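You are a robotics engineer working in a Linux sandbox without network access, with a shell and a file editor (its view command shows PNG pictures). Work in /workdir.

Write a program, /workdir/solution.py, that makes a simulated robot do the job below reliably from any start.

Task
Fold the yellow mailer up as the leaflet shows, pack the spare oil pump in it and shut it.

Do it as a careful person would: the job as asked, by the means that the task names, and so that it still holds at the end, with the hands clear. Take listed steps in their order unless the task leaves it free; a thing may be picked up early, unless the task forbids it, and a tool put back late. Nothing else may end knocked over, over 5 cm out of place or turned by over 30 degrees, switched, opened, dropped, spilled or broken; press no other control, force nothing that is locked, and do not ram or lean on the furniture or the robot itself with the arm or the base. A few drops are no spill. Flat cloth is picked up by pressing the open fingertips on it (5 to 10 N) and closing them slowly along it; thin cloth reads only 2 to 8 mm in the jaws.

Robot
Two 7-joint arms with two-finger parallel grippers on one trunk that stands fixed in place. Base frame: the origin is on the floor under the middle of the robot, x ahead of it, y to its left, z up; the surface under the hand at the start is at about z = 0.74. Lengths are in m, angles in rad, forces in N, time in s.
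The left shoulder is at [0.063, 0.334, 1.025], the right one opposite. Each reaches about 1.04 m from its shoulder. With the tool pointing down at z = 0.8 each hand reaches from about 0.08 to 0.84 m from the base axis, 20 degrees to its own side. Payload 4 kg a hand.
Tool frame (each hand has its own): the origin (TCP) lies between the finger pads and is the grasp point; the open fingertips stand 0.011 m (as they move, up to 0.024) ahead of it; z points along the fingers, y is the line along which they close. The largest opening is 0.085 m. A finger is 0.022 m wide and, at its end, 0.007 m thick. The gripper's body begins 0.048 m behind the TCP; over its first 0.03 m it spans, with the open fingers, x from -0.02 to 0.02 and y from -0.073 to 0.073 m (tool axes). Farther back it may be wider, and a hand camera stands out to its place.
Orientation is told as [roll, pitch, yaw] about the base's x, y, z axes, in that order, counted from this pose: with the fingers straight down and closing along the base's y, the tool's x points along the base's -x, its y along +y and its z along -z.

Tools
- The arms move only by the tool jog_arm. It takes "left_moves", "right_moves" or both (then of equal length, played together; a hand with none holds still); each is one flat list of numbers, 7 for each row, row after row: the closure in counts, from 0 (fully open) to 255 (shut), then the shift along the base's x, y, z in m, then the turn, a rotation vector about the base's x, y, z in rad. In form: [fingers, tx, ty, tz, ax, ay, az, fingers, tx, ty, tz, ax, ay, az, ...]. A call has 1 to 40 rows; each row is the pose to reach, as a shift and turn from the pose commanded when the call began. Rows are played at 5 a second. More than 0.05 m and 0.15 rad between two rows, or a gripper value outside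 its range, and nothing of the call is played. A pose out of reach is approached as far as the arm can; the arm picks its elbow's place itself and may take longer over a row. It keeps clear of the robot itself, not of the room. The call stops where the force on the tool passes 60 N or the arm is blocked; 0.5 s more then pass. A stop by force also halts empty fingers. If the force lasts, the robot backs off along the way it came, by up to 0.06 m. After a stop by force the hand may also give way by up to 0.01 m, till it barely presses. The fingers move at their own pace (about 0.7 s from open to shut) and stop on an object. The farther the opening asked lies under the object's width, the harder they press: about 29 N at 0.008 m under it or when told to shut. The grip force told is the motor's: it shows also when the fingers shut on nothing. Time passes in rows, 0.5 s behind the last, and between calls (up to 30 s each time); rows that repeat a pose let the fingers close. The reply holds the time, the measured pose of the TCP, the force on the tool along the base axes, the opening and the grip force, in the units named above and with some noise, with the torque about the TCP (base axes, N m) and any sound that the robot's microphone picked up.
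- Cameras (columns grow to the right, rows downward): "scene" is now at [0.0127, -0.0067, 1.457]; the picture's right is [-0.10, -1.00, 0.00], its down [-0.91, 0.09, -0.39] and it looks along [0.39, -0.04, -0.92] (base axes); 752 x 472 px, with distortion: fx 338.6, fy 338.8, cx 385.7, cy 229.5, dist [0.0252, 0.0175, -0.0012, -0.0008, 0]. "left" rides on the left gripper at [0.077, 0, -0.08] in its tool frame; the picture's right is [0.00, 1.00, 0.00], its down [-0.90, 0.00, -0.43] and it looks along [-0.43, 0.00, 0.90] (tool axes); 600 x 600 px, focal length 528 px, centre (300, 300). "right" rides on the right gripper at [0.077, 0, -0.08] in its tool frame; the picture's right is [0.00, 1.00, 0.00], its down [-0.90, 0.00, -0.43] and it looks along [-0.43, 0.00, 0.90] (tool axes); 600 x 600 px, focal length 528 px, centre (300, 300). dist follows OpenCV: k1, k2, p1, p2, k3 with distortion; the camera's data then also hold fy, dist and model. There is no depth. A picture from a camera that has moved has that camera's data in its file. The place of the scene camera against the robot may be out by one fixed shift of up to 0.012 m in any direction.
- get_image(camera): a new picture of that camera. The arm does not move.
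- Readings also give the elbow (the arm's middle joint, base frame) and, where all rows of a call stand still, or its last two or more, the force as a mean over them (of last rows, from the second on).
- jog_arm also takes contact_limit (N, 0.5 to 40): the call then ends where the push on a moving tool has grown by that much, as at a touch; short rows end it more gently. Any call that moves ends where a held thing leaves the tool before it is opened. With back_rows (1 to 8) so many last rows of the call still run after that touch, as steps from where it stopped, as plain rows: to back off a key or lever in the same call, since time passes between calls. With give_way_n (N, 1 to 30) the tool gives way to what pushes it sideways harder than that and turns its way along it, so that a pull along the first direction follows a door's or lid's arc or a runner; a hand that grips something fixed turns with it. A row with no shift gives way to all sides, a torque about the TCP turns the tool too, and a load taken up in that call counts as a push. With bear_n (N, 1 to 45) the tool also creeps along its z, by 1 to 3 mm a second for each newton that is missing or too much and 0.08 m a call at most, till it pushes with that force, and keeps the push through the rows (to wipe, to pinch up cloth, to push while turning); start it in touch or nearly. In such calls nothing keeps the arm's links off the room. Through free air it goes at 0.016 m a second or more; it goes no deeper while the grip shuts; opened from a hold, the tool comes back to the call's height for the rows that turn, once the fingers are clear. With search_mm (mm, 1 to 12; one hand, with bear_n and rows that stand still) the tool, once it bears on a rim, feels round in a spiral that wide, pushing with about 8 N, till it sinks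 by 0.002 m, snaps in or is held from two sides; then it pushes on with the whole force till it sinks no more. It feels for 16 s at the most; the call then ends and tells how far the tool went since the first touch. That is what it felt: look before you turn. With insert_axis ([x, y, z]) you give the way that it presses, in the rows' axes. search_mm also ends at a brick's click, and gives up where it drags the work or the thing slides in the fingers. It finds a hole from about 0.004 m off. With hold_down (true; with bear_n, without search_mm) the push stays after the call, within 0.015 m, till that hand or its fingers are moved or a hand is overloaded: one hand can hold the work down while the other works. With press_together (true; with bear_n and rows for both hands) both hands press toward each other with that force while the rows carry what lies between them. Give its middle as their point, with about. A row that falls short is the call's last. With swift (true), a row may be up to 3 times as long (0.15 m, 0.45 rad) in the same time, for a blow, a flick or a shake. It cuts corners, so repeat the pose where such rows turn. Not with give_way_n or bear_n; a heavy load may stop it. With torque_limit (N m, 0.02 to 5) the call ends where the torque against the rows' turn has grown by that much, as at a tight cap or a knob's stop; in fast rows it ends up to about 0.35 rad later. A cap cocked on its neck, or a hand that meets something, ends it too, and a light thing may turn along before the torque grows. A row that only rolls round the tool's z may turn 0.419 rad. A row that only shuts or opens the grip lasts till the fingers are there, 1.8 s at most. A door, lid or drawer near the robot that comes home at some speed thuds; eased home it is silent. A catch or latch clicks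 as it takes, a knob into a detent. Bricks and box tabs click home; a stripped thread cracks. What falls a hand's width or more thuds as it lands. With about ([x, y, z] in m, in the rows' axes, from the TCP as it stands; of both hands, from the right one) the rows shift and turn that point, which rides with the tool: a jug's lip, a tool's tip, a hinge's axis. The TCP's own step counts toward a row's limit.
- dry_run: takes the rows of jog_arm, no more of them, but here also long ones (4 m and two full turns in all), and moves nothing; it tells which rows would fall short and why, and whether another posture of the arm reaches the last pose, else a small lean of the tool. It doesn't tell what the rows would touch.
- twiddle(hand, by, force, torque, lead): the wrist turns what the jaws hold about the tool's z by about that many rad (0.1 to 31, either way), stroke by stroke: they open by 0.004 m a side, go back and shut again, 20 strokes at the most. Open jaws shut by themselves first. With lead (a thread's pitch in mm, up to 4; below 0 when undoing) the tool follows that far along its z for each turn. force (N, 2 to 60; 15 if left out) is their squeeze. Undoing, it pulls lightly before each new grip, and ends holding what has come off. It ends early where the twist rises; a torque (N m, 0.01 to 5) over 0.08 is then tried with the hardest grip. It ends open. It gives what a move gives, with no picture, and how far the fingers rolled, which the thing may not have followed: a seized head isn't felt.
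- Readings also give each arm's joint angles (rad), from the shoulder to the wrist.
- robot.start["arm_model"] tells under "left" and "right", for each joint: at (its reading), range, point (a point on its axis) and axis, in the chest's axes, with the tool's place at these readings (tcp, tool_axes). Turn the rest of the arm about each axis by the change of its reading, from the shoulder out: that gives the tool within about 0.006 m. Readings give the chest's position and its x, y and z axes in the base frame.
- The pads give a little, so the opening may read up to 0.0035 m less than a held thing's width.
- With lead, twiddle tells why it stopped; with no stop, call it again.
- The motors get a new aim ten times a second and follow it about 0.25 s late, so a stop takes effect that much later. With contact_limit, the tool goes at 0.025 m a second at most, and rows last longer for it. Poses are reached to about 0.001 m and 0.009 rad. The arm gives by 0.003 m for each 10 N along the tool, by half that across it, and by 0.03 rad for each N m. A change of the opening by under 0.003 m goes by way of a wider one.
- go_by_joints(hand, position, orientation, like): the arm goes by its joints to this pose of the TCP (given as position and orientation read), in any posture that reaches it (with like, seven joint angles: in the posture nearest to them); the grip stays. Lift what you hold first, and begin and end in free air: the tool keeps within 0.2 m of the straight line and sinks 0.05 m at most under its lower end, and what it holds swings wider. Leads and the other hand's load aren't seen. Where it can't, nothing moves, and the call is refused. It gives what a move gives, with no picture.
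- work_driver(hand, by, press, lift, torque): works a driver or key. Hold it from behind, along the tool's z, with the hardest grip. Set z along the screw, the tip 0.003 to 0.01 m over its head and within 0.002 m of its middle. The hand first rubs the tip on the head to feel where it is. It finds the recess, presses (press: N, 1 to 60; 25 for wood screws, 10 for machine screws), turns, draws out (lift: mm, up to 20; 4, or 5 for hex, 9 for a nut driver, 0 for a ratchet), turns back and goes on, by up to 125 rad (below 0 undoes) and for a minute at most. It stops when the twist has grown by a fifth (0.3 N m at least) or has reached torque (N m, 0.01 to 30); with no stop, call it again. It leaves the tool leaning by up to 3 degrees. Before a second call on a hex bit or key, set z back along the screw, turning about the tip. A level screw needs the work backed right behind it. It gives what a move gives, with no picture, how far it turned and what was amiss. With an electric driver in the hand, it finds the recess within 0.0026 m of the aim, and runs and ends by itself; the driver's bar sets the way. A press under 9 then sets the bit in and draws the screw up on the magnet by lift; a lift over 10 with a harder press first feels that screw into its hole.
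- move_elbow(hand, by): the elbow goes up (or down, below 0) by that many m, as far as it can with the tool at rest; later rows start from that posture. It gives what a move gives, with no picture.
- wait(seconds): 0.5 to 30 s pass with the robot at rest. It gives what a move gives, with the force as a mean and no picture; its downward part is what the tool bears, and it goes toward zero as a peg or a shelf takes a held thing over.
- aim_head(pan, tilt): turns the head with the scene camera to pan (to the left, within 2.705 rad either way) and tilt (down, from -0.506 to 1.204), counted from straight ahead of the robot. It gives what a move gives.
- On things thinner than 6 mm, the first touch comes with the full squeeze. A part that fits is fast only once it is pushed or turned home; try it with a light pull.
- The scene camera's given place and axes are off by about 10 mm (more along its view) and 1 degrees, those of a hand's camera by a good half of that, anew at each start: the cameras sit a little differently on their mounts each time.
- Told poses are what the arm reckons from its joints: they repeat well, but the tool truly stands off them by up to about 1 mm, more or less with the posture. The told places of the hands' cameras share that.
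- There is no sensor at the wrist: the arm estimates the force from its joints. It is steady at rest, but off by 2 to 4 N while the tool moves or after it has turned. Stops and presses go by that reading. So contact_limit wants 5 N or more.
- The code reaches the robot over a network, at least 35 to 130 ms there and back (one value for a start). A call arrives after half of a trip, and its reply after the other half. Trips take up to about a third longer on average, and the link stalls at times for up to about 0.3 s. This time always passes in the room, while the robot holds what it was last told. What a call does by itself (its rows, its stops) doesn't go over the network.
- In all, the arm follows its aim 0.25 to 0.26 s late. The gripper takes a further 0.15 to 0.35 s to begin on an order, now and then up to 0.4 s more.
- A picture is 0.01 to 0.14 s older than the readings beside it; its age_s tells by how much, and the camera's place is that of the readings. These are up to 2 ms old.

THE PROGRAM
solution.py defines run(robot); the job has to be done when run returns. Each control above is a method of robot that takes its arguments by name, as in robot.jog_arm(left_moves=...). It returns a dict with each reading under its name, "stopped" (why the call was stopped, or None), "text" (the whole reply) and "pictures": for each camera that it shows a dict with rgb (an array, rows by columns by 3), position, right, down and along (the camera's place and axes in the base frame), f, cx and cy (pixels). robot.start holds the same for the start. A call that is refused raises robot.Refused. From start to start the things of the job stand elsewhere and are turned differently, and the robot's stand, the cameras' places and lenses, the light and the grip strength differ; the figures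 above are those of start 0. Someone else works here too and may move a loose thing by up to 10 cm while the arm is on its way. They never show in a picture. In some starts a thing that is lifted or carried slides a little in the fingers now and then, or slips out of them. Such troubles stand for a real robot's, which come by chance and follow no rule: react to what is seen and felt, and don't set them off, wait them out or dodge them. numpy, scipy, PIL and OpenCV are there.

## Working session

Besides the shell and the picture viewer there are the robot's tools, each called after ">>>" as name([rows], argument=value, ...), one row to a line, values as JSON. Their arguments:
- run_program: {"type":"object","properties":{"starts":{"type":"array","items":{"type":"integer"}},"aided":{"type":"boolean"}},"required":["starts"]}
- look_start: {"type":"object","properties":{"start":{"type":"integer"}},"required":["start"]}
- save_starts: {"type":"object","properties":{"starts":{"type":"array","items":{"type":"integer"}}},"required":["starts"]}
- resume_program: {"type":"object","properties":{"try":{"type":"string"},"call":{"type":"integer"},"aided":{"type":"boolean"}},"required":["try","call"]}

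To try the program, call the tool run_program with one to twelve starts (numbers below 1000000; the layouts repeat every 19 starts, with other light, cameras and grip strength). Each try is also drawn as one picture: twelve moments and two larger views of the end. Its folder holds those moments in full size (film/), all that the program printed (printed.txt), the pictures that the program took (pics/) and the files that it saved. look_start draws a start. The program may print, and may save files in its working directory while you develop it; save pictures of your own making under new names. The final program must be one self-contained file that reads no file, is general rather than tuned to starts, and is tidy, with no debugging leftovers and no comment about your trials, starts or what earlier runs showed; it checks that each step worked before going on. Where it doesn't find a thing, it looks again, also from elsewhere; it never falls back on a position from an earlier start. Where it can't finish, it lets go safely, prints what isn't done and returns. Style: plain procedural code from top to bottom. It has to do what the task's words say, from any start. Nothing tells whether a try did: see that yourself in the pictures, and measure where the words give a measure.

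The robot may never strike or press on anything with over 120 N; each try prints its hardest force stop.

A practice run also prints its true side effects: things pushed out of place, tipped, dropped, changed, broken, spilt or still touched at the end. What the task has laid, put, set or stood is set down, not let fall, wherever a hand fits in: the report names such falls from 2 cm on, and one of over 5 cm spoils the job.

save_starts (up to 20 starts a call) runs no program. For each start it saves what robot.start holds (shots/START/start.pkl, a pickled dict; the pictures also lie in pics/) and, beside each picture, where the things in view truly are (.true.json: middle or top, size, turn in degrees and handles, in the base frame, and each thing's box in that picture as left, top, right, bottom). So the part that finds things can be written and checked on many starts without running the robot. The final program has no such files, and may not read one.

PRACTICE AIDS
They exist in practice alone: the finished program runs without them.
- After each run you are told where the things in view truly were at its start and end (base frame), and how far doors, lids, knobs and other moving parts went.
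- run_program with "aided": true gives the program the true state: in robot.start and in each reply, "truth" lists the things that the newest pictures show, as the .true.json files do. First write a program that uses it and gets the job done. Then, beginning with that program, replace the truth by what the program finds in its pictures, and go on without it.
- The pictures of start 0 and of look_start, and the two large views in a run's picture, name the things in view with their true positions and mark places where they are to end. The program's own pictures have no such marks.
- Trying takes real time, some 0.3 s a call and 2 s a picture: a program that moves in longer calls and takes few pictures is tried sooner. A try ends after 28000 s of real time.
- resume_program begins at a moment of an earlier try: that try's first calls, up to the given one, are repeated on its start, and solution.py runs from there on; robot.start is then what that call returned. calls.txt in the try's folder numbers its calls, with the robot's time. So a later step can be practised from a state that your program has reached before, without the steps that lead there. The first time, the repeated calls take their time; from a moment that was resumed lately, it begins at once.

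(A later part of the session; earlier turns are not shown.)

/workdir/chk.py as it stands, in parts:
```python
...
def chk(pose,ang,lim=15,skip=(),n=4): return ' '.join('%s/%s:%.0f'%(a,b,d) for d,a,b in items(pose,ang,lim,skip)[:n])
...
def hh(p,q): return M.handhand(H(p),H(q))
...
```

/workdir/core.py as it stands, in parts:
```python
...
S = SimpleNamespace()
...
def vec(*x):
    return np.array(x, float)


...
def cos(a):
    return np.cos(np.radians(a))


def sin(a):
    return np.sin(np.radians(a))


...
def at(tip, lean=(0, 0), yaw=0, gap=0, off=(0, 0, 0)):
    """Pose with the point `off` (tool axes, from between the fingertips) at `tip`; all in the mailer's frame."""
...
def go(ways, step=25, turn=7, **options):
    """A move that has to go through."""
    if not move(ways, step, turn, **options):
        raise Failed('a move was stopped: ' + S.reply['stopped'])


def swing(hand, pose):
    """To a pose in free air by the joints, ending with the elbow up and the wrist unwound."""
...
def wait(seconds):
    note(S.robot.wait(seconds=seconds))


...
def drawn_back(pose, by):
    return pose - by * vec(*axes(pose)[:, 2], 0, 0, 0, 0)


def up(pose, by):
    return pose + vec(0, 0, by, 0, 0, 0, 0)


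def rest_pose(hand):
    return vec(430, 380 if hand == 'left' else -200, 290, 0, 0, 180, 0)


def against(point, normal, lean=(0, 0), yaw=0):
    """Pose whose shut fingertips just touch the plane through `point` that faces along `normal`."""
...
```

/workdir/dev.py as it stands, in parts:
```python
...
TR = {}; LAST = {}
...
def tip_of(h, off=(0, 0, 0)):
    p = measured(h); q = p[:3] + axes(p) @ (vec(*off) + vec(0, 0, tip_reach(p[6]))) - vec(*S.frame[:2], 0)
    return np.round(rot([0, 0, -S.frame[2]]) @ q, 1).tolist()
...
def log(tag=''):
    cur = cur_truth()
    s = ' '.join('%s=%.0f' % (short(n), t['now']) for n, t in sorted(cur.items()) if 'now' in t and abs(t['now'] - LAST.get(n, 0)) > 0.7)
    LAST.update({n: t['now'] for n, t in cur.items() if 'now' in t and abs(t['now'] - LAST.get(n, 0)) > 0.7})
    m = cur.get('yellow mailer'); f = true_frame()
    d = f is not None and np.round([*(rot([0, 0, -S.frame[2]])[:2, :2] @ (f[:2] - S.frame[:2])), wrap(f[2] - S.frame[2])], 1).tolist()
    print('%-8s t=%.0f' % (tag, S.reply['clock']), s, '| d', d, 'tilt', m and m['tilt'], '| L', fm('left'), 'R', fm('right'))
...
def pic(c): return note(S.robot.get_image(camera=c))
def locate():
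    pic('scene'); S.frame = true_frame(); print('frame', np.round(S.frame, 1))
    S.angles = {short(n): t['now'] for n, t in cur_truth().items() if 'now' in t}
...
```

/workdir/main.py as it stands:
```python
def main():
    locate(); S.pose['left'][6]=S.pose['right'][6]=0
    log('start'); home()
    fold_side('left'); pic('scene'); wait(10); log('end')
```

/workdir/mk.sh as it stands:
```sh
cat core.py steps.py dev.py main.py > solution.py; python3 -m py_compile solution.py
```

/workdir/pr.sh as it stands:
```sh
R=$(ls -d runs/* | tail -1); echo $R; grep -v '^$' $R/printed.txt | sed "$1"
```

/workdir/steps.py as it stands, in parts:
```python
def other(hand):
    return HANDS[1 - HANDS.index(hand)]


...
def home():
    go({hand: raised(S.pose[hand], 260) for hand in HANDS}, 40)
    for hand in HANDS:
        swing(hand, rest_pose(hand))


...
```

>>> resume_program(try="runs/036_start0", call=207, aided=true)

```text
start 0: the program ran to its end; ended at 560 s after 57 calls; force stops 0; side effects: none; picture: runs/037_start0/film.png
truly, at the start (base frame, m): yellow mailer middle [0.459, 0.181, 0.741], turned -92.0 degrees; spare oil pump middle [0.448, -0.183, 0.757], turned 137.0 degrees; yellow mailer inside top [0.463, 0.181, 0.743], turned -92.0 degrees; yellow mailer left inner wall middle [0.466, 0.358, 0.741], turned to 0.0 degrees (shut 90.0, open 0.0); yellow mailer left wall top middle [0.465, 0.328, 0.741], turned to 0.0 degrees (shut 90.0, open 0.0); yellow mailer left outer wall middle [0.464, 0.297, 0.741], turned to -0.0 degrees (shut 90.0, open 0.0); yellow mailer right inner wall middle [0.451, 0.004, 0.741], turned to 0.0 degrees (shut 90.0, open 0.0); yellow mailer left back ear middle [0.546, 0.287, 0.741], turned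 to 0.0 degrees (shut 90.0, open 0.0); yellow mailer right wall top middle [0.452, 0.035, 0.741], turned to 0.0 degrees (shut 90.0, open 0.0); yellow mailer left front ear middle [0.381, 0.295, 0.741], turned to -0.0 degrees (shut 90.0, open 0.0); yellow mailer left lid wing middle [0.63, 0.271, 0.741], turned to 0.0 degrees (shut 90.0, open 0.0); yellow mailer right back ear middle [0.537, 0.068, 0.741], turned to 0.0 degrees (shut 90.0, open 0.0); yellow mailer right outer wall middle [0.454, 0.065, 0.741], turned to -0.0 degrees (shut 90.0, open 0.0); yellow mailer back wall middle [0.543, 0.178, 0.741], turned to -0.0 degrees (shut 90.0, open 0.0); yellow mailer right lid wing middle [0.622, 0.077, 0.741], turned to 0.0 degrees (shut 90.0, open 0.0); yellow mailer front wall middle [0.375, 0.185, 0.741], turned to 0.0 degrees (shut 90.0, open 0.0)
truly, at the end (base frame, m): yellow mailer middle [0.455, 0.13, 0.741], turned 90.0 degrees; spare oil pump middle [0.448, -0.183, 0.757], turned 137.0 degrees; yellow mailer inside top [0.451, 0.13, 0.743], turned 90.0 degrees; yellow mailer right lid wing middle [0.393, 0.228, 0.852], turned to 0.3 degrees (shut 90.0, open 0.0); yellow mailer tuck flap middle [0.393, 0.131, 0.929], turned to 13.5 degrees (shut 90.0, open 0.0); yellow mailer right wall top middle [0.456, 0.216, 0.796], turned to 92.9 degrees (shut 90.0, open 0.0); yellow mailer left lid wing middle [0.391, 0.034, 0.852], turned to 0.1 degrees (shut 90.0, open 0.0); yellow mailer right outer wall middle [0.456, 0.219, 0.769], turned to 89.5 degrees (shut 90.0, open 0.0); yellow mailer lid middle [0.392, 0.131, 0.851], turned to 0.5 degrees (shut 90.0, open 0.0); yellow mailer right inner wall middle [0.456, 0.212, 0.769], turned to 86.4 degrees (shut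 90.0, open 0.0); yellow mailer right front ear middle [0.489, 0.215, 0.769], turned to 89.5 degrees (shut 90.0, open 0.0); yellow mailer left wall top middle [0.454, 0.045, 0.796], turned to 92.7 degrees (shut 90.0, open 0.0); yellow mailer left outer wall middle [0.454, 0.042, 0.769], turned to 89.5 degrees (shut 90.0, open 0.0); yellow mailer back wall middle [0.397, 0.131, 0.769], turned to 86.3 degrees (shut 90.0, open 0.0); yellow mailer front wall middle [0.513, 0.13, 0.769], turned to 86.6 degrees (shut 90.0, open 0.0)
truly, parts that move: yellow mailer left inner wall turns from 90 (shut) to 0 (open) degrees: 0 at the start, 0 to 99.2 on the way, 86.5 at the end; yellow mailer left wall top turns from 90 (shut) to 0 (open) degrees: 0 at the start, 0 to 94.1 on the way, 92.7 at the end; yellow mailer left outer wall turns from 90 (shut) to 0 (open) degrees: -0 at the start, -0 to 90.5 on the way, 89.5 at the end; yellow mailer right inner wall turns from 90 (shut) to 0 (open) degrees: 0 at the start, 0 to 110.3 on the way, 86.4 at the end; yellow mailer left back ear turns from 90 (shut) to 0 (open) degrees: 0 at the start, 0 to 0 on the way, 0 at the end; yellow mailer right wall top turns from 90 (shut) to 0 (open) degrees: 0 at the start, -0.5 to 97.8 on the way, 92.9 at the end; yellow mailer left front ear turns from 90 (shut) to 0 (open) degrees: -0 at the start, -0 to 90.1 on the way, 89.5 at the end; yellow mailer left lid wing turns from 90 (shut) to 0 (open) degrees: 0 at the start, 0 to 0.1 on the way, 0.1 at the end
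```

```bash
cd /workdir; sh pr.sh 's/tilt 0//' | cut -c1-200; tail -4 runs/037_start0/calls.txt
```

```text
runs/037_start0
frame [454.8 130.3 179.2]
start    t=457 bw=86 fw=87 lfe=90 liw=86 low=90 lwt=93 lid=1 rbe=88 rfe=88 tf=14 | d [0.0, 0.0, 0.0]  | L [1, -2, 4] R [3, -3, -5]
frame [455.  130.2 179.3]
frame [455.7 131.2 179.4]
flick    t=479 riw=42 rwt=10 | d [-1.6, -1.9, 0.4]  | L [2, -12, 12] R [9, 7, 21]
rest     t=481 riw=17 rwt=-0 | d [-1.6, -1.9, 0.4]  | L [0, -3, 4] R [7, -1, 17]
arc      t=489 rbe=90 riw=33 row=90 rwt=10 | d [-1.6, -1.9, 0.4]  | L [-2, -6, 5] R [7, -1, 16]
back     t=492 rbe=89 riw=19 row=50 rwt=2 | d [-1.6, -1.9, 0.4]  | L [0, -4, 4] R [6, -2, 16]
up       t=498 rbe=90 row=90 | d [-1.6, -1.9, 0.4]  | L [0, -6, 3] R [5, -2, 17]
top 15   t=500 riw=32 rwt=12 | d [-1.6, -1.9, 0.4]  | L [0, -7, 5] R [6, -2, 17]
top 45   t=501 riw=39 rwt=33 | d [-1.6, -1.9, 0.4]  | L [1, -5, 7] R [6, -2, 17]
top 75   t=503 riw=38 rwt=54 | d [-1.6, -1.9, 0.4]  | L [1, -4, 7] R [6, -2, 16]
top 90   t=504 riw=37 rwt=67 | d [-1.6, -1.9, 0.4]  | L [0, -4, 8] R [6, -1, 17]
top 105  t=505 riw=36 rwt=78 | d [-1.6, -1.9, 0.4]  | L [1, -4, 6] R [6, -1, 16]
rel      t=508 riw=19 row=51 rwt=40 | d [-2.0, -1.9, 0.4]  | L [0, -5, 4] R [5, -1, 16]
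(125, 90) t=510  | d [-2.0, -1.9, 0.4]  | L [0, -4, 2] R [3, -1, 17]
(100, 85) t=512 row=58 rwt=46 | d [-2.0, -1.9, 0.4]  | L [0, -5, 5] R [3, -1, 16]
(80, 80) t=513 riw=23 row=69 rwt=53 | d [-2.0, -2.0, 0.4]  | L [0, -3, 4] R [3, -1, 16]
(60, 70) t=515 riw=26 row=82 rwt=61 | d [-2.0, -2.0, 0.4]  | L [0, -4, 4] R [4, -1, 16]
(44, 58) t=516 rfe=90 riw=28 row=90 rwt=69 | d [-2.0, -2.0, 0.4]  | L [-1, -4, 5] R [4, 0, 16]
(43, 55) t=519 riw=31 rwt=70 | d [-2.0, -2.0, 0.4]  | L [1, -6, 4] R [4, 0, 16]
free     t=523 row=90 rwt=71 | d [-1.6, -0.1, -0.2]  | L [1, -4, 5] R [3, -3, -2]
(42, 42) t=525 rfe=89 riw=33 row=87 rwt=80 | d [-1.6, 0.4, -0.2]  | L [0, -5, 4] R [3, -3, -4]
(47, 29) t=526 riw=47 row=88 rwt=91 | d [-1.6, 1.9, 0.6]  | L [0, -4, 5] R [3, -3, -3]
(59, 21) t=527 riw=61 row=89 rwt=98 | d [-1.1, 2.2, 0.6]  | L [2, -2, 5] R [4, -3, -3]
(68, 19) t=529 riw=77 rwt=87 | d [-1.6, 1.1, 0.4]  | L [0, -2, 7] R [4, -3, -2]
(72, 18) t=531 riw=90 rwt=79 | d [-1.6, 0.4, 0.4]  | L [1, -2, 11] R [4, -3, -4]
shut     t=533 riw=110 row=90 rwt=70 | d [-1.6, 2.1, -0.2]  | L [1, -3, 12] R [5, -2, -4]
0.0091
   TEXT [('heard', 'click, click')]
pressed  t=534 riw=99 rwt=82 | d [-1.6, 2.4, -0.2]  | L [5, -4, 24] R [3, -3, -3]
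open     t=536 riw=98 | d [0.4, 1.4, -0.1]  | L [1, -5, 2] R [3, -1, -3]
up       t=537  | d [0.4, 1.4, -0.1]  | L [1, -3, 3] R [5, -2, -2]
seat     t=542 rfe=90 riw=86 rwt=94 | d [-0.1, 1.4, -0.1]  | L [9, -3, 34] R [4, -3, -2]
[-4.4, -78.3, 56.7]
up       t=543 rwt=93 | d [0.4, 0.9, 0.2]  | L [0, -3, 2] R [4, -1, -2]
end      t=560  | d [0.7, 0.9, 0.1]  | L [0, -4, 3] R [3, -3, -2]
261 546.7 s go_by_joints
262 548.8 s go_by_joints
263 548.9 s get_image
264 559.5 s wait
```

View /workdir/runs/037_start0/film.png

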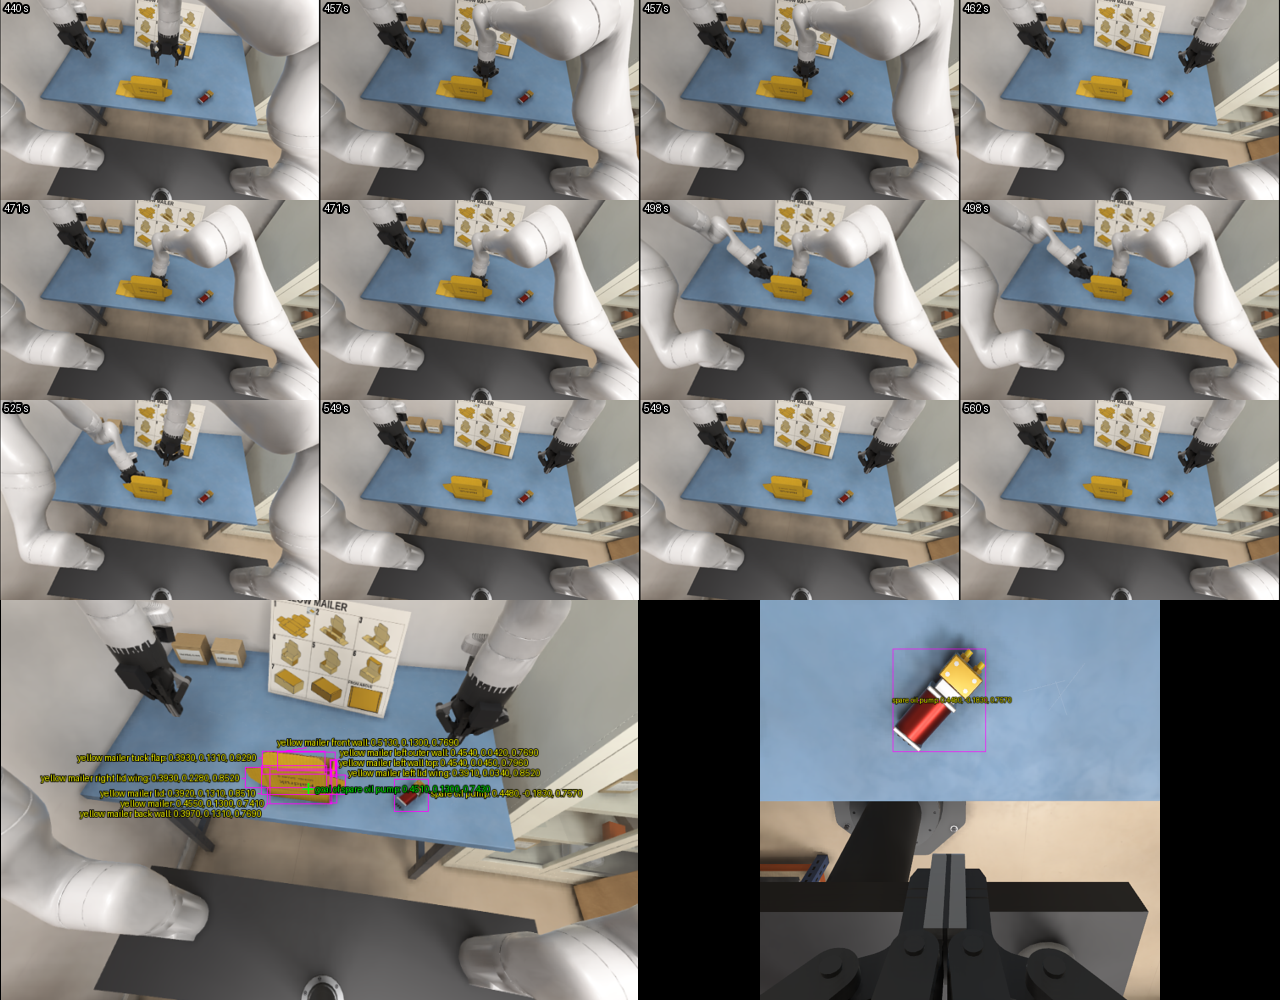

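```bash
cd /workdir; cat > t1.py <<'E'
from chk import *
exec(open('steps.py').read())
ang=dict(fw=86.5,bw=86.3,lid=0.5,tf=13.5,lfe=90,lbe=90,rfe=90,rbe=90,low=89.5,row=89.5,lwt=93,rwt=93,liw=86.5,riw=86.5)
for z in (8,12):
  for u in (0,4):
    for lean in (0,-3,-6,-9,-12):
        for gap in (34,48):
            print(z,u,lean,gap,chk(at((u,0,z),(lean,0),90,gap),ang,n=3))
E
python3 t1.py; ls runs/037_start0/pics runs/037_start0/film
```

```text
8 0 0 34 link-/lid:-1 link+/fw:12 link-/bw:12
8 0 0 48 link-/lid:-1 link+/fw:5 link-/bw:5
8 0 -3 34 link-/lid:2 link+/fw:8 link-/bw:15
8 0 -3 48 link-/lid:1 link+/fw:3 link-/bw:8
8 0 -6 34 link+/fw:5 link-/lid:7
8 0 -6 48 link+/fw:-1 link-/lid:7 link-/bw:11
8 0 -9 34 link+/fw:1 link-/lid:13
8 0 -9 48 link+/fw:-1 link-/lid:13 link-/bw:14
8 0 -12 34 link+/fw:-1
8 0 -12 48 link+/fw:-1 back+/fw:13
8 4 0 34 link-/lid:-1 link-/bw:8 vis/tf:11
8 4 0 48 link-/lid:-1 link-/bw:1 link+/fw:9
8 4 -3 34 link-/lid:-1 link-/bw:11 link+/fw:12
8 4 -3 48 link-/lid:-1 link-/bw:4 link+/fw:7
8 4 -6 34 link-/lid:3 link+/fw:8 link-/bw:14
8 4 -6 48 link-/lid:3 link+/fw:3 link-/bw:7
8 4 -9 34 link+/fw:5 link-/lid:9
8 4 -9 48 link+/fw:-0 link-/lid:9 link-/bw:10
8 4 -12 34 link+/fw:0 link-/lid:15
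8 4 -12 48 link+/fw:-1 link-/lid:12 link-/bw:13
12 0 0 34 link-/lid:-1 link+/fw:12 link-/bw:13
12 0 0 48 link-/lid:-1 link+/fw:5 link-/bw:6
12 0 -3 34 link-/lid:2 link+/fw:10
12 0 -3 48 link-/lid:2 link+/fw:3 link-/bw:8
12 0 -6 34 link+/fw:7 link-/lid:8
12 0 -6 48 link+/fw:1 link-/lid:7 link-/bw:12
12 0 -9 34 link+/fw:3 link-/lid:13
12 0 -9 48 link+/fw:-1 link-/lid:13
12 0 -12 34 link+/fw:0
12 0 -12 48 link+/fw:-1 back+/fw:14
12 4 0 34 link-/lid:-1 link-/bw:9 vis/tf:10
12 4 0 48 link-/lid:-1 link-/bw:2 link+/fw:9
12 4 -3 34 link-/lid:-1 link-/bw:11 link+/fw:14
12 4 -3 48 link-/lid:-1 link-/bw:5 link+/fw:7
12 4 -6 34 link-/lid:4 link+/fw:10 link-/bw:14
12 4 -6 48 link-/lid:3 link+/fw:4 link-/bw:8
12 4 -9 34 link+/fw:6 link-/lid:9
12 4 -9 48 link+/fw:1 link-/lid:9 link-/bw:12
12 4 -12 34 link+/fw:3 link-/lid:15
12 4 -12 48 link+/fw:-1 link-/lid:13
runs/037_start0/film:
00_440s.png
01_457s.png
02_457s.png
03_462s.png
04_471s.png
05_471s.png
06_498s.png
07_498s.png
08_525s.png
09_549s.png
10_549s.png
11_560s.png

runs/037_start0/pics:
255_right.json
255_right.png
256_scene.json
256_scene.png
260_scene.json
260_scene.png
266_scene.json
266_scene.png
273_left.json
273_left.png
285_left.json
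285_left.png
293_left.json
293_left.png
304_left.json
304_left.png
313_scene.json
313_scene.png
```

```bash
cd /workdir; mkdir -p v; python3 - <<'E'
from PIL import Image
a=Image.open('runs/037_start0/film.png').crop((860,630,1020,770)).resize((800,700),Image.LANCZOS)
b=Image.open('runs/037_start0/pics/304_left.png').resize((700,700))
M=Image.new('RGB',(1500,700)); M.paste(a,(0,0)); M.paste(b,(800,0)); M.save('v/a.png')
E
```

```text
(no output)
```

View /workdir/v/a.png

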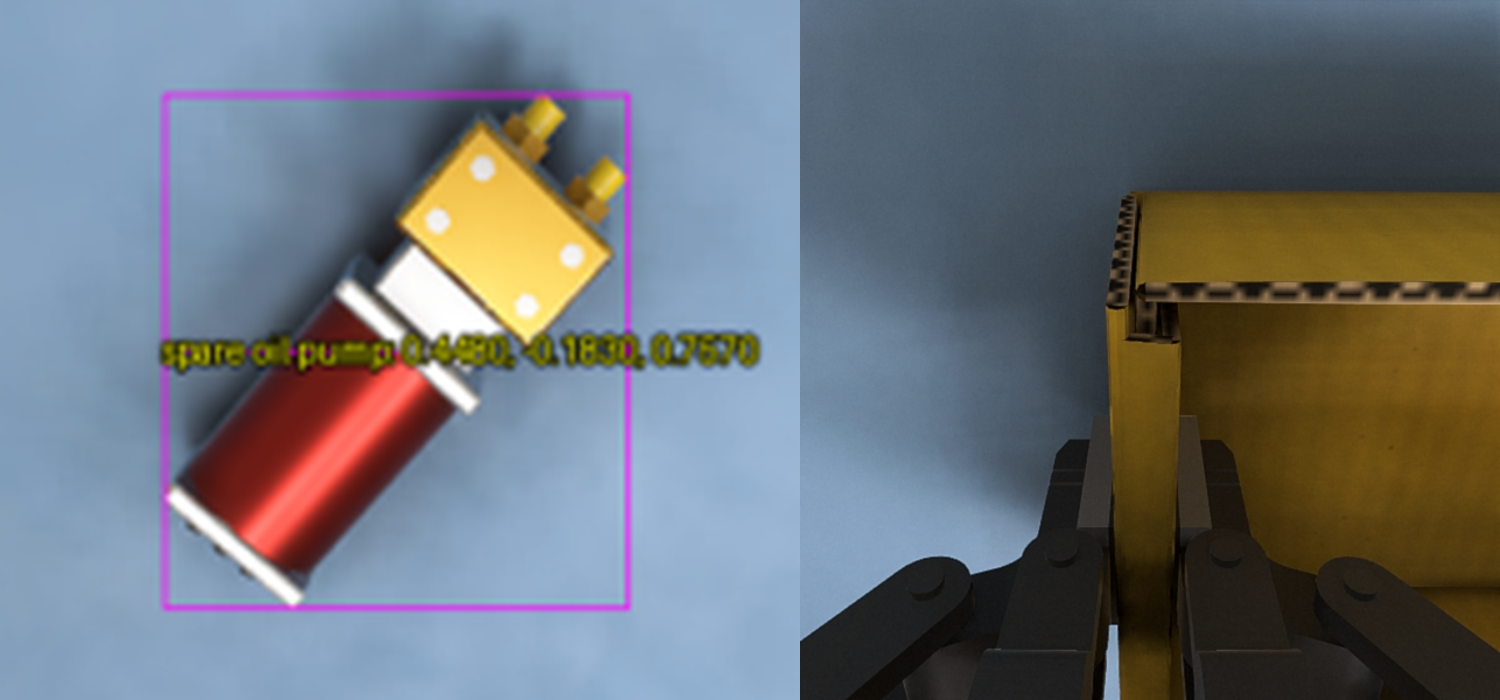

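```bash
cd /workdir; cat >> steps.py <<'E'


def pack_pump():
    x, y, heading = find_pump()
    locate()
    yaw = 90 + (heading + 90 - 90) % 180
    side = 1 if abs(yaw - 270) < 90 else -1
    S.mirror = 1

    def put(z, gap):
        return at((1, 0, z), (-5, 0), 90 * side, gap)

    def take(z, gap):
        box, S.frame = S.frame, vec(x, y, yaw + 90 - 90 * (side + 1) )
        pose = at((1, 0, z), (-5, 0), 90 * side, gap)
        S.frame = box
        return pose
    print(np.round(take(10, 60)), np.round(put(10, 60)))
    swing('right', take(120, 0))
    go({'right': [take(60, 64), take(9, 64)]}, 15)
    go({'right': take(9, 20)}, hold=3); log('grip'); print(S.reply['right_finger_gap'])
    held = take(9, 34); held[6] = 20
    go({'right': held})
    go({'right': up(held, 240)}, 30, hold=4, carrying=True); log('lifted')
    down = put(12, 34); down[6] = 20
    go({'right': [up(down, 240), drawn_back(down, 70)]}, 30, carrying=True)
    go({'right': down}, 8, hold=2, carrying=True); log('down')
    go({'right': put(12, 44)}, hold=3)
    go({'right': drawn_back(put(12, 44), 240)}); log('out'); pic('right')


def on_lid(slope, s, v=0):
    """Point of the lid, s from its crease, when it stands at this slope (90 upright, 180 shut)."""
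    return vec(np.interp(slope, [90, 110], [59.9, 56.5]) + s * cos(slope), v, 56.5 + s * sin(slope))


def tuck_grip(gap):
    return at(on_lid(87, 109, -30) + 22 * vec(cos(100), 0, sin(100)), (-9, -30), 90, gap)


def wing_pose(angle, off=0):
    normal = vec(cos(angle), sin(angle), 0)
    point = on_lid(87, 66, 77) + 33 * vec(-sin(angle), cos(angle), 0) + (1.5 + off) * normal
    return against(point, normal, (np.interp(angle, [0, 60, 150], [10, 0, -22]), 30), 0)


def fold_wing(hand):
    holder = other(hand)
    S.mirror = 1 if hand == 'right' else -1
    locate()
    swing(holder, drawn_back(tuck_grip(0), 110))
    go({holder: [drawn_back(tuck_grip(70), 60), tuck_grip(70)]}, 15)
    go({holder: tuck_grip(0)}, hold=3); log('grip'); print(S.reply[holder + '_finger_gap'])
    swing(hand, drawn_back(wing_pose(-30, 10), 140))
    go({hand: wing_pose(-30, 10)})
    go({hand: [wing_pose(a) for a in np.arange(-20, 151, 10)]}); log('150')
    wait(8)
    go({hand: [wing_pose(a) for a in np.arange(140, 69, -10)]}); log('rel')
    go({hand: drawn_back(S.pose[hand], 140)})
    go({holder: tuck_grip(50)}, hold=2)
    go({holder: drawn_back(tuck_grip(50), 90)}); log('free')
    home()


def tuck_press(angle, off=0):
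    """Shut fingertips on the edge of the tuck flap, while it is folded this far on the upright lid."""
    way = vec(cos(87 + angle), 0, sin(87 + angle))
    out = vec(way[2], 0, -way[0])
    edge = on_lid(87, 109) + 50 * way + 1.5 * out + vec(0, 0, off)
    if angle <= 93:
        return at(edge, (0, 0), 0)
    return at(edge - 9 * way, (0, 0), 0, 0, (9, 0, 0))


def fold_tuck(hand, peak):
    locate()
    swing(hand, tuck_press(13, 60))
    go({hand: tuck_press(13, 6)}, hold=2); log('over')
    for a in (22, 32, 45, 60, 75, 90, 105, 120, 135, 150):
        if a <= peak:
            go({hand: [tuck_press(a - 5), tuck_press(a)]}, 4); log('tuck %d' % a)
    wait(8)
    go({hand: [tuck_press(a) for a in np.arange(peak, 59, -10)]}); log('rel')
    go({hand: up(S.pose[hand], 60)}); log('free')
E
cat >> dev.py <<'E'
def find_pump():
    pic('right'); pic('scene'); t = TR['spare oil pump']; print('pump', t['centre'], t['yaw'])
    return 1000 * t['centre'][0], 1000 * t['centre'][1], t['yaw']
E
cat > t1.py <<'E'
from chk import *
exec(open('steps.py').read())
ang=dict(fw=86.5,bw=86.3,lid=0.5,tf=13.5,lfe=90,lbe=90,rfe=90,rbe=90,low=89.5,row=89.5,lwt=93,rwt=93,liw=86.5,riw=86.5)
print(chk(tuck_grip(0),ang,skip=('tf',)), chk(tuck_grip(70),ang))
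print(chk(wing_pose(-30,10),ang))
for a in range(-20,151,20):
    g=dict(ang,llw=max(a,0)); print(a,chk(wing_pose(a),g),hh(wing_pose(a),tuck_grip(0)))
for a in (13,30,60,90,93,94,105,120,150):
    g=dict(ang,llw=88,rlw=88,tf=a); print(a,np.round(tuck_press(a)),chk(tuck_press(a),g))
E
python3 t1.py
```

```text
link-/tf:2 link+/tf:4 pad+/lid:15 pad-/lid:15 

-20 pad+/llw:12 pad-/llw:12 (120, 'link-')
0 pad+/llw:-1 pad-/llw:-1 back+/llw:3 back-/llw:4 (125, 'link-')
20 pad-/llw:-1 pad+/llw:1 back-/llw:2 back+/llw:7 (126, 'link-')
40 pad-/llw:-1 back-/llw:-0 pad+/llw:2 back+/llw:11 (124, 'link-')
60 back-/llw:-0 pad-/llw:-0 pad+/llw:5 back+/llw:14 (118, 'link-')
80 back-/llw:-0 pad-/llw:2 pad+/llw:7 (109, 'link-')
100 back-/llw:0 pad-/llw:2 pad+/llw:7 (99, 'link-')
120 pad-/llw:-0 back-/llw:1 pad+/llw:4 back+/llw:14 (90, 'link-')
140 pad-/llw:-1 back-/llw:3 pad+/llw:3 back+/llw:11 (80, 'link-')
13 [ 58.   0. 239.   0.   0.   0.   0.] pad+/tf:-1 pad-/tf:-1 back+/tf:5 back-/tf:5
30 [ 44.   0. 235.   0.   0.   0.   0.] pad+/tf:-0 pad-/tf:-0 back+/tf:5 back-/tf:5
60 [ 24.   0. 218.   0.   0.   0.   0.] pad+/tf:0 pad-/tf:0 back+/tf:6 back-/tf:6
90 [ 16.   0. 194.   0.   0.   0.   0.] pad+/tf:0 pad-/tf:0 back+/tf:6 back-/tf:6
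93 [ 16.   0. 191.   0.   0.   0.   0.] pad+/tf:-0 pad-/tf:-0 back+/tf:6 back-/tf:6
94 [ 34.   0. 190.   0.   0.   0.   0.] pad+/tf:-0 pad-/tf:-0 back+/tf:6 back-/tf:6
105 [ 34.   0. 182.   0.   0.   0.   0.] pad+/tf:-1 pad-/tf:-1 back+/tf:3 back-/tf:3
120 [ 37.   0. 172.   0.   0.   0.   0.] pad+/tf:-1 pad-/tf:-1 back+/tf:-1 back-/tf:-1
150 [ 51.   0. 156.   0.   0.   0.   0.] pad+/tf:-1 pad-/tf:-1 back+/tf:-1 back-/tf:-1
```

```bash
cd /workdir; python3 - <<'E'
s=open('steps.py').read()
a=s.index('def pack_pump'); b=s.index('def on_lid')
s=s[:a]+'''def pack_pump():
    x, y, heading = find_pump()
    locate()
    turn = (heading - S.frame[2]) % 180 - 90
    yaw = 270 if turn > 0 else 90
    S.mirror = 1
    box, S.frame = S.frame, vec(x, y, S.frame[2] + turn)
    take = at((0, 0, 9), (-5, 0), yaw, 34)
    S.frame = box
    put = at((1, 0, 12), (-5, 0), yaw, 34)
    print(np.round(take), np.round(put))
    swing('right', up(take, 110))
    go({'right': [opened(drawn_back(take, 55), 64), opened(take, 64)]}, 15)
    take, put = opened(take, 20), opened(put, 20)
    go({'right': take}, hold=3); log('grip'); print(S.reply['right_finger_gap'])
    go({'right': up(take, 240)}, 30, hold=4, carrying=True); log('lifted')
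    go({'right': [drawn_back(put, 240), drawn_back(put, 70)]}, 30, carrying=True)
    go({'right': put}, 8, hold=2, carrying=True); log('down')
    go({'right': opened(put, 44)}, hold=3)
    go({'right': drawn_back(opened(put, 44), 240)}); log('out'); pic('right')
    home()


'''+s[b:]
s=s.replace("at(edge - 9 * way, (0, 0), 0, 0, (9, 0, 0))","at(edge - 10 * way, (0, 0), 0, 0, (-10, 0, 0))").replace("+ 22 * vec(cos(100)","+ 28 * vec(cos(100)")
open('steps.py','w').write(s)
s=open('core.py').read()
s=s.replace("def rest_pose","def opened(pose, gap):\n    return vec(*pose[:6], gap)\n\n\ndef rest_pose")
open('core.py','w').write(s)
open('main.py','w').write('''def main():
    locate(); S.pose['left'][6]=S.pose['right'][6]=0
    log('start'); pack_pump(); fold_wing('right'); fold_wing('left'); fold_tuck('right', 120); home(); pic('scene')
''')
E
python3 t1.py | tail -9; sh mk.sh
```

```text
13 [ 58.   0. 239.   0.   0.   0.   0.] pad+/tf:-1 pad-/tf:-1 back+/tf:5 back-/tf:5
30 [ 44.   0. 235.   0.   0.   0.   0.] pad+/tf:-0 pad-/tf:-0 back+/tf:5 back-/tf:5
60 [ 24.   0. 218.   0.   0.   0.   0.] pad+/tf:0 pad-/tf:0 back+/tf:6 back-/tf:6
90 [ 16.   0. 194.   0.   0.   0.   0.] pad+/tf:0 pad-/tf:0 back+/tf:6 back-/tf:6
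93 [ 16.   0. 191.   0.   0.   0.   0.] pad+/tf:-0 pad-/tf:-0 back+/tf:6 back-/tf:6
94 [ 16.   0. 190.   0.   0.   0.   0.] pad+/tf:-0 pad-/tf:-0 back+/tf:6 back-/tf:6
105 [ 16.   0. 183.   0.   0.   0.   0.] pad+/tf:-0 pad-/tf:-0 back+/tf:6 back-/tf:6
120 [ 19.   0. 173.   0.   0.   0.   0.] pad+/tf:-0 pad-/tf:-0 back+/tf:7 back-/tf:7
150 [ 33.   0. 157.   0.   0.   0.   0.] pad+/tf:-0 pad-/tf:-0 back+/tf:6 back-/tf:6
```

>>> resume_program(try="runs/037_start0", call=263, aided=true)

```text
start 0: the program ran to its end; ended at 692 s after 64 calls; force stops 0; side effects: none; picture: runs/038_start0/film.png
truly, at the start (base frame, m): yellow mailer middle [0.459, 0.181, 0.741], turned -92.0 degrees; spare oil pump middle [0.448, -0.183, 0.757], turned 137.0 degrees; yellow mailer inside top [0.463, 0.181, 0.743], turned -92.0 degrees; yellow mailer left inner wall middle [0.466, 0.358, 0.741], turned to 0.0 degrees (shut 90.0, open 0.0); yellow mailer left wall top middle [0.465, 0.328, 0.741], turned to 0.0 degrees (shut 90.0, open 0.0); yellow mailer left outer wall middle [0.464, 0.297, 0.741], turned to -0.0 degrees (shut 90.0, open 0.0); yellow mailer right inner wall middle [0.451, 0.004, 0.741], turned to 0.0 degrees (shut 90.0, open 0.0); yellow mailer left back ear middle [0.546, 0.287, 0.741], turned to 0.0 degrees (shut 90.0, open 0.0); yellow mailer right wall top middle [0.452, 0.035, 0.741], turned to 0.0 degrees (shut 90.0, open 0.0); yellow mailer left front ear middle [0.381, 0.295, 0.741], turned to -0.0 degrees (shut 90.0, open 0.0); yellow mailer left lid wing middle [0.63, 0.271, 0.741], turned to 0.0 degrees (shut 90.0, open 0.0); yellow mailer right back ear middle [0.537, 0.068, 0.741], turned to 0.0 degrees (shut 90.0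, open 0.0); yellow mailer right outer wall middle [0.454, 0.065, 0.741], turned to -0.0 degrees (shut 90.0, open 0.0); yellow mailer back wall middle [0.543, 0.178, 0.741], turned to -0.0 degrees (shut 90.0, open 0.0); yellow mailer right lid wing middle [0.622, 0.077, 0.741], turned to 0.0 degrees (shut 90.0, open 0.0); yellow mailer front wall middle [0.375, 0.185, 0.741], turned to 0.0 degrees (shut 90.0, open 0.0)
truly, at the end (base frame, m): yellow mailer middle [0.457, 0.13, 0.741], turned 89.0 degrees; yellow mailer right lid wing middle [0.413, 0.209, 0.854], turned to 87.0 degrees (shut 90.0, open 0.0); yellow mailer tuck flap middle [0.409, 0.131, 0.916], turned to 70.1 degrees (shut 90.0, open 0.0); yellow mailer right wall top middle [0.458, 0.215, 0.796], turned to 92.8 degrees (shut 90.0, open 0.0); yellow mailer right outer wall middle [0.458, 0.218, 0.769], turned to 89.5 degrees (shut 90.0, open 0.0); yellow mailer right back ear middle [0.425, 0.215, 0.769], turned to 89.5 degrees (shut 90.0, open 0.0); yellow mailer left lid wing middle [0.411, 0.052, 0.854], turned to 84.4 degrees (shut 90.0, open 0.0); yellow mailer lid middle [0.392, 0.131, 0.851], turned to -1.5 degrees (shut 90.0, open 0.0); yellow mailer right inner wall middle [0.458, 0.211, 0.769], turned to 86.5 degrees (shut 90.0, open 0.0); yellow mailer right front ear middle [0.492, 0.215, 0.769], turned to 89.5 degrees (shut 90.0, open 0.0); yellow mailer left wall top middle [0.456, 0.045, 0.796], turned to 92.6 degrees (shut 90.0, open 0.0); yellow mailer left outer wall middle [0.456, 0.041, 0.769], turned to 89.5 degrees (shut 90.0, open 0.0); yellow mailer back wall middle [0.399, 0.131, 0.769], turned to 86.2 degrees (shut 90.0, open 0.0); yellow mailer front wall middle [0.515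, 0.129, 0.769], turned to 86.5 degrees (shut 90.0, open 0.0)
truly, parts that move: yellow mailer left inner wall turns from 90 (shut) to 0 (open) degrees: 0 at the start, 0 to 86.6 on the way, 86.6 at the end; yellow mailer left wall top turns from 90 (shut) to 0 (open) degrees: 0 at the start, 0 to 92.8 on the way, 92.6 at the end; yellow mailer left outer wall turns from 90 (shut) to 0 (open) degrees: -0 at the start, -0 to 89.5 on the way, 89.5 at the end; yellow mailer right inner wall turns from 90 (shut) to 0 (open) degrees: 0 at the start, 0 to 110.3 on the way, 86.5 at the end; yellow mailer left back ear turns from 90 (shut) to 0 (open) degrees: 0 at the start, 0 to 89.5 on the way, 89.5 at the end; yellow mailer right wall top turns from 90 (shut) to 0 (open) degrees: 0 at the start, -0.5 to 97.8 on the way, 92.8 at the end; yellow mailer left front ear turns from 90 (shut) to 0 (open) degrees: -0 at the start, -0 to 89.5 on the way, 89.5 at the end; yellow mailer left lid wing turns from 90 (shut) to 0 (open) degrees: 0 at the start, 0 to 144.5 on the way, 84.4 at the end
```

```bash
cd /workdir; sh pr.sh 's/tilt 0//' | cut -c1-200; tail -4 runs/038_start0/calls.txt
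```

```text
runs/038_start0
frame [455.  130.2 179.5]
start    t=549 bw=86 liw=86 low=90 lwt=93 rbe=90 rfe=90 riw=86 row=90 rwt=93 tf=14 | d [0.0, 0.0, 0.0]  | L [0, -3, 3] R [3, -4, -3]
pump [0.448, -0.183, 0.757] 137.0
frame [455.2 130.3 179.6]
[ 449. -182.   32.    3.    4.  137.   34.] [456. 130.  35.   5.  -0.  90.  34.]
grip     t=557 fw=87 | d [0.0, 0.0, 0.0]  | L [0, -4, 3] R [3, -2, -1]
0.0341
lifted   t=560  | d [0.0, 0.0, 0.0]  | L [1, -4, 3] R [3, -3, -6]
down     t=567  | d [0.0, 0.0, 0.0]  | L [0, -4, 3] R [2, -3, -4]
out      t=571  | d [0.0, 0.0, 0.0]  | L [-1, -4, 4] R [2, -2, -2]
frame [455.  130.2 179.6]
grip     t=587 lbe=90 tf=12 | d [-0.3, 2.5, -2.7]  | L [0, -2, 2] R [2, -2, -3]
0.0031
150      t=596 lfe=90 llw=144 lid=-1 tf=13 | d [-2.0, 2.2, -2.4]  | L [-1, -3, 4] R [2, 0, -1]
rel      t=607 llw=84 lid=1 tf=12 | d [0.2, 2.3, -2.5]  | L [0, -3, 4] R [2, -2, -3]
free     t=611  | d [0.2, 2.3, -2.5]  | L [0, -1, 3] R [3, -4, -2]
frame [454.8 128.  177.1]
grip     t=628  | d [0.1, -2.2, 2.1]  | L [1, -3, 2] R [3, -2, -2]
0.0031
150      t=637 lid=-1 rlw=146 tf=14 | d [-2.9, -1.2, 2.2]  | L [-2, -4, 4] R [3, 1, -3]
rel      t=647 rlw=87 | d [-2.4, -2.1, 2.0]  | L [0, -5, 4] R [3, 0, -1]
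free     t=652  | d [-2.1, -2.1, 2.2]  | L [-1, -4, 3] R [1, -3, -1]
frame [457.  130.  179.3]
over     t=664  | d [0.0, 0.0, 0.0]  | L [2, -3, 4] R [3, -3, -2]
tuck 22  t=666 lid=0 | d [0.0, 0.0, 0.0]  | L [2, -3, 3] R [3, -2, 0]
tuck 32  t=667 lid=2 tf=20 | d [0.0, 0.0, 0.0]  | L [2, -3, 4] R [3, -2, 2]
tuck 45  t=668 lid=0 tf=37 | d [-0.2, -0.0, -0.0]  | L [2, -3, 3] R [4, -2, 1]
tuck 60  t=670 lid=-0 tf=55 | d [-0.2, -0.0, -0.0]  | L [2, -4, 3] R [3, -4, 4]
tuck 75  t=672 lid=-2 tf=73 | d [-0.2, -0.0, -0.0]  | L [1, -4, 3] R [3, -3, 2]
tuck 90  t=673 tf=91 | d [-0.2, -0.0, -0.0]  | L [2, -4, 3] R [2, -3, 1]
tuck 105 t=674 tf=103 | d [-0.2, -0.0, -0.0]  | L [2, -4, 3] R [2, -4, 0]
tuck 120 t=676 lid=-3 tf=118 | d [-0.2, -0.0, -0.0]  | L [2, -4, 3] R [2, -1, 3]
rel      t=686 lid=-2 tf=70 | d [-0.2, -0.0, -0.0]  | L [1, -3, 3] R [2, -3, -2]
free     t=687  | d [-0.2, -0.0, -0.0]  | L [1, -3, 3] R [3, -2, -4]
324 688.1 s jog_arm
325 688.9 s go_by_joints
326 691.6 s go_by_joints
327 691.7 s get_image
```

```bash
cd /workdir; cat >> steps.py <<'E'


def lid_push(slope, off=0):
    normal = vec(sin(slope), 0, -cos(slope))
    return against(on_lid(slope, 92, -30) + (1.5 + off) * normal, normal, (np.interp(slope, [90, 150], [22, 12]), -25), 90)


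def tuck_push(slope, angle, reach, off=0):
    way = vec(cos(slope + angle), 0, sin(slope + angle))
    normal = vec(way[2], 0, -way[0])
    return against(on_lid(slope, 109, 35) + reach * way + (1.5 + off) * normal, normal, (-18, 25), 270)


def shut_lid():
    S.mirror = 1
    locate()
    swing('left', drawn_back(lid_push(82, 15), 90))
    go({'left': lid_push(82, 15)})
    for a in (100, 115, 122, 130, 142):
        go({'left': [lid_push(a - 10), lid_push(a - 5), lid_push(a)]}, 10); log('lid %d' % a)
    swing('right', drawn_back(tuck_push(142, 70, 36, 15), 100))
    go({'right': tuck_push(142, 70, 36, 15)})
    go({'right': [tuck_push(142, a, 36) for a in (70, 80, 90, 100, 110)]}, 6); log('tuck')
    for a, reach in ((147, 36), (152, 36), (157, 33), (162, 25)):
        go({'left': lid_push(a), 'right': tuck_push(a, 110, reach)}, 5); log('both %d' % a)
    go({'right': [tuck_push(162, 110, 20, 25), drawn_back(tuck_push(162, 110, 20, 25), 120)]}, 6); log('out')
    for a in (168, 174, 178, 181, 184, 187):
        go({'left': lid_push(a)}, 4, hold=2); log('lid %d' % a); print(tip_of('left'))
    go({'left': up(S.pose['left'], 100)}, 5); log('up'); wait(20); log('wait')
E
cat > t1.py <<'E'
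from chk import *
exec(open('steps.py').read())
ang=dict(fw=86.5,bw=86.3,lid=0.5,tf=70,lfe=90,lbe=90,rfe=90,rbe=90,low=89.5,row=89.5,lwt=93,rwt=93,liw=86.5,riw=86.5,llw=87,rlw=87)
for a in (87,100,120,142,160,180):
    g=dict(ang,bw=86.5 if a<100 else 90,lid=a-(86.5 if a<100 else 90)); print(a,chk(lid_push(a),g))
for a,t,r in ((142,70,36),(142,90,36),(142,110,36),(152,110,36),(157,110,33),(162,110,25)):
    g=dict(ang,bw=90,lid=a-90,tf=t); print(a,t,chk(tuck_push(a,t,r),g,n=6),hh(tuck_push(a,t,r),lid_push(a)))
E
python3 t1.py
cat > main.py <<'E'
def main():
    locate(); S.pose['left'][6]=S.pose['right'][6]=0
    log('start'); shut_lid(); home(); pic('scene')
E
sh mk.sh
```

```text
87 back+/lid:0 back+/tf:3 pad+/lid:4 pad+/tf:8
100 back+/lid:2 pad+/lid:3 back+/tf:5 pad-/lid:9
120 pad+/lid:-1 back+/lid:0 pad-/lid:4 back+/tf:4
142 pad+/lid:-1 pad-/lid:2 back+/lid:3 back+/tf:5
160 pad+/lid:-1 pad-/lid:-0 back+/lid:5 back+/tf:7
180 pad-/lid:-1 pad+/lid:0 back-/lid:5 back+/lid:8
142 70 pad+/tf:-1 pad-/tf:1 back+/tf:4 back-/tf:9 (62, 'pad+')
142 90 pad+/tf:-1 back+/tf:2 pad-/tf:3 back-/tf:12 (61, 'pad+')
142 110 back+/tf:-0 pad+/tf:1 pad-/tf:6 link+/lid:8 link+/tf:8 back+/lid:15 (59, 'pad+')
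152 110 back+/tf:0 pad+/tf:2 link+/lid:3 link+/tf:3 pad-/tf:8 pad-/fw:9 (60, 'pad+')
157 110 back+/tf:0 link+/lid:2 link+/tf:3 pad+/tf:3 pad-/fw:3 pad+/fw:5 (59, 'pad+')
162 110 back+/tf:0 pad-/fw:2 pad+/fw:3 pad+/tf:4 back+/lid:4 link+/lid:9 (55, 'pad+')
```

```bash
cd /workdir; sed -i 's/normal, (-18, 25), 270)/normal, (-26, 8), 270)/' steps.py; python3 t1.py | tail -6; sh mk.sh
```

```text
142 70 pad+/tf:-0 pad-/tf:0 back+/tf:5 back-/tf:7 (61, 'back+')
142 90 pad+/tf:-0 pad-/tf:3 back+/tf:3 back-/tf:11 (59, 'back+')
142 110 pad+/tf:-0 back+/tf:-0 pad-/tf:5 back-/tf:14 (55, 'link+')
152 110 back+/tf:0 pad+/tf:1 pad-/tf:7 pad-/fw:11 link+/lid:13 back+/lid:13 (52, 'link+')
157 110 back+/tf:0 pad+/tf:2 pad-/fw:5 pad-/tf:8 pad+/fw:9 back+/lid:10 (51, 'link+')
162 110 back+/tf:0 pad+/tf:3 pad-/fw:4 back+/lid:5 pad+/fw:6 pad-/tf:9 (51, 'conn')
```

>>> resume_program(try="runs/038_start0", call=327, aided=true)

```text
start 0: the program ran to its end; ended at 698 s after 4 calls; force stops 0; side effects: none; picture: runs/039_start0/film.png
truly, at the start (base frame, m): yellow mailer middle [0.459, 0.181, 0.741], turned -92.0 degrees; spare oil pump middle [0.448, -0.183, 0.757], turned 137.0 degrees; yellow mailer inside top [0.463, 0.181, 0.743], turned -92.0 degrees; yellow mailer left inner wall middle [0.466, 0.358, 0.741], turned to 0.0 degrees (shut 90.0, open 0.0); yellow mailer left wall top middle [0.465, 0.328, 0.741], turned to 0.0 degrees (shut 90.0, open 0.0); yellow mailer left outer wall middle [0.464, 0.297, 0.741], turned to -0.0 degrees (shut 90.0, open 0.0); yellow mailer right inner wall middle [0.451, 0.004, 0.741], turned to 0.0 degrees (shut 90.0, open 0.0); yellow mailer left back ear middle [0.546, 0.287, 0.741], turned to 0.0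 degrees (shut 90.0, open 0.0); yellow mailer right wall top middle [0.452, 0.035, 0.741], turned to 0.0 degrees (shut 90.0, open 0.0); yellow mailer left front ear middle [0.381, 0.295, 0.741], turned to -0.0 degrees (shut 90.0, open 0.0); yellow mailer left lid wing middle [0.63, 0.271, 0.741], turned to 0.0 degrees (shut 90.0, open 0.0); yellow mailer right back ear middle [0.537, 0.068, 0.741], turned to 0.0 degrees (shut 90.0, open 0.0); yellow mailer right outer wall middle [0.454, 0.065, 0.741], turned to -0.0 degrees (shut 90.0, open 0.0); yellow mailer back wall middle [0.543, 0.178, 0.741], turned to -0.0 degrees (shut 90.0, open 0.0); yellow mailer right lid wing middle [0.622, 0.077, 0.741], turned to 0.0 degrees (shut 90.0, open 0.0); yellow mailer front wall middle [0.375, 0.185, 0.741], turned to 0.0 degrees (shut 90.0, open 0.0)
truly, at the end (base frame, m): yellow mailer middle [0.457, 0.13, 0.741], turned 89.0 degrees; yellow mailer tuck flap middle [0.409, 0.131, 0.916], turned to 70.1 degrees (shut 90.0, open 0.0); yellow mailer lid middle [0.392, 0.131, 0.851], turned to -1.5 degrees (shut 90.0, open 0.0); yellow mailer right lid wing middle [0.413, 0.209, 0.854], turned to 87.0 degrees (shut 90.0, open 0.0); yellow mailer left lid wing middle [0.411, 0.052, 0.854], turned to 84.4 degrees (shut 90.0, open 0.0); yellow mailer back wall middle [0.399, 0.131, 0.769], turned to 86.2 degrees (shut 90.0, open 0.0); yellow mailer right wall top middle [0.458, 0.215, 0.796], turned to 92.8 degrees (shut 90.0, open 0.0); yellow mailer right inner wall middle [0.458, 0.211, 0.769], turned to 86.5 degrees (shut 90.0, open 0.0); yellow mailer right outer wall middle [0.458, 0.218, 0.769], turned to 89.5 degrees (shut 90.0, open 0.0); yellow mailer right front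 ear middle [0.492, 0.215, 0.769], turned to 89.5 degrees (shut 90.0, open 0.0); yellow mailer left wall top middle [0.456, 0.045, 0.796], turned to 92.6 degrees (shut 90.0, open 0.0); yellow mailer left outer wall middle [0.456, 0.041, 0.769], turned to 89.5 degrees (shut 90.0, open 0.0); yellow mailer front wall middle [0.515, 0.129, 0.769], turned to 86.5 degrees (shut 90.0, open 0.0)
truly, parts that move: yellow mailer left inner wall turns from 90 (shut) to 0 (open) degrees: 0 at the start, 0 to 0 on the way, 0 at the end; yellow mailer left wall top turns from 90 (shut) to 0 (open) degrees: 0 at the start, 0 to 92.7 on the way, 92.6 at the end; yellow mailer left outer wall turns from 90 (shut) to 0 (open) degrees: -0 at the start, -0 to 89.5 on the way, 89.5 at the end; yellow mailer right inner wall turns from 90 (shut) to 0 (open) degrees: 0 at the start, 0 to 86.5 on the way, 86.5 at the end; yellow mailer left back ear turns from 90 (shut) to 0 (open) degrees: 0 at the start, 0 to 0 on the way, 0 at the end; yellow mailer right wall top turns from 90 (shut) to 0 (open) degrees: 0 at the start, 0 to 92.9 on the way, 92.8 at the end; yellow mailer left front ear turns from 90 (shut) to 0 (open) degrees: -0 at the start, -0 to -0 on the way, -0 at the end; yellow mailer left lid wing turns from 90 (shut) to 0 (open) degrees: 0 at the start, 0 to 144.5 on the way, 84.4 at the end
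```

```bash
cd /workdir; sh pr.sh 's/tilt 0//' | cut -c1-200; tail -4 runs/039_start0/calls.txt
```

```text
runs/039_start0
frame [457.2 130.  179.2]
start    t=692 bw=86 fw=86 llw=84 low=90 lwt=93 lid=-2 rfe=90 riw=86 rlw=87 row=90 rwt=93 tf=70 | d [0.0, 0.0, 0.0]  | L [1, -4, 3] R [4, -2, -4]
frame [457.2 130.  179.2]
   TEXT [('left hand out of reach, approached as far as the arm can', 'row 4 (row 4: joint 4 at its end (1 is at the shoulder); short by 0.023 m and 0.0 rad)')]
Traceback (most recent call last):
  File "solution.py", line 634, in run
    try: main()
         ~~~~^^
  File "solution.py", line 651, in main
    log('start'); shut_lid(); home(); pic('scene')
                  ~~~~~~~~^^
  File "solution.py", line 579, in shut_lid
    go({'left': lid_push(82, 15)})
    ~~^^^^^^^^^^^^^^^^^^^^^^^^^^^^
  File "solution.py", line 114, in go
    raise Failed('a move was stopped: ' + S.reply['stopped'])
<run_path>.Failed: a move was stopped: left hand out of reach, approached as far as the arm can: row 4 (row 4: joint 4 at its end (1 is at the shoulder); short by 0.023 m and 0.0 rad)
   J [-1.208, 0.23, -1.47, 2.531, -0.78, 0.164, -1.014] [0.428, 0.222, 0.119, 1.66, -0.028, 1.264, -0.307] elbows [0.082, 0.4179, 1.436] [0.147, -0.296, 1.435]
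exc      t=698  | d [0.0, 0.0, 0.0]  | L [-1, -5, 4] R [2, -3, -2]
328 691.8 s get_image
329 692.0 s get_image
330 695.5 s go_by_joints
331 697.6 s jog_arm
```

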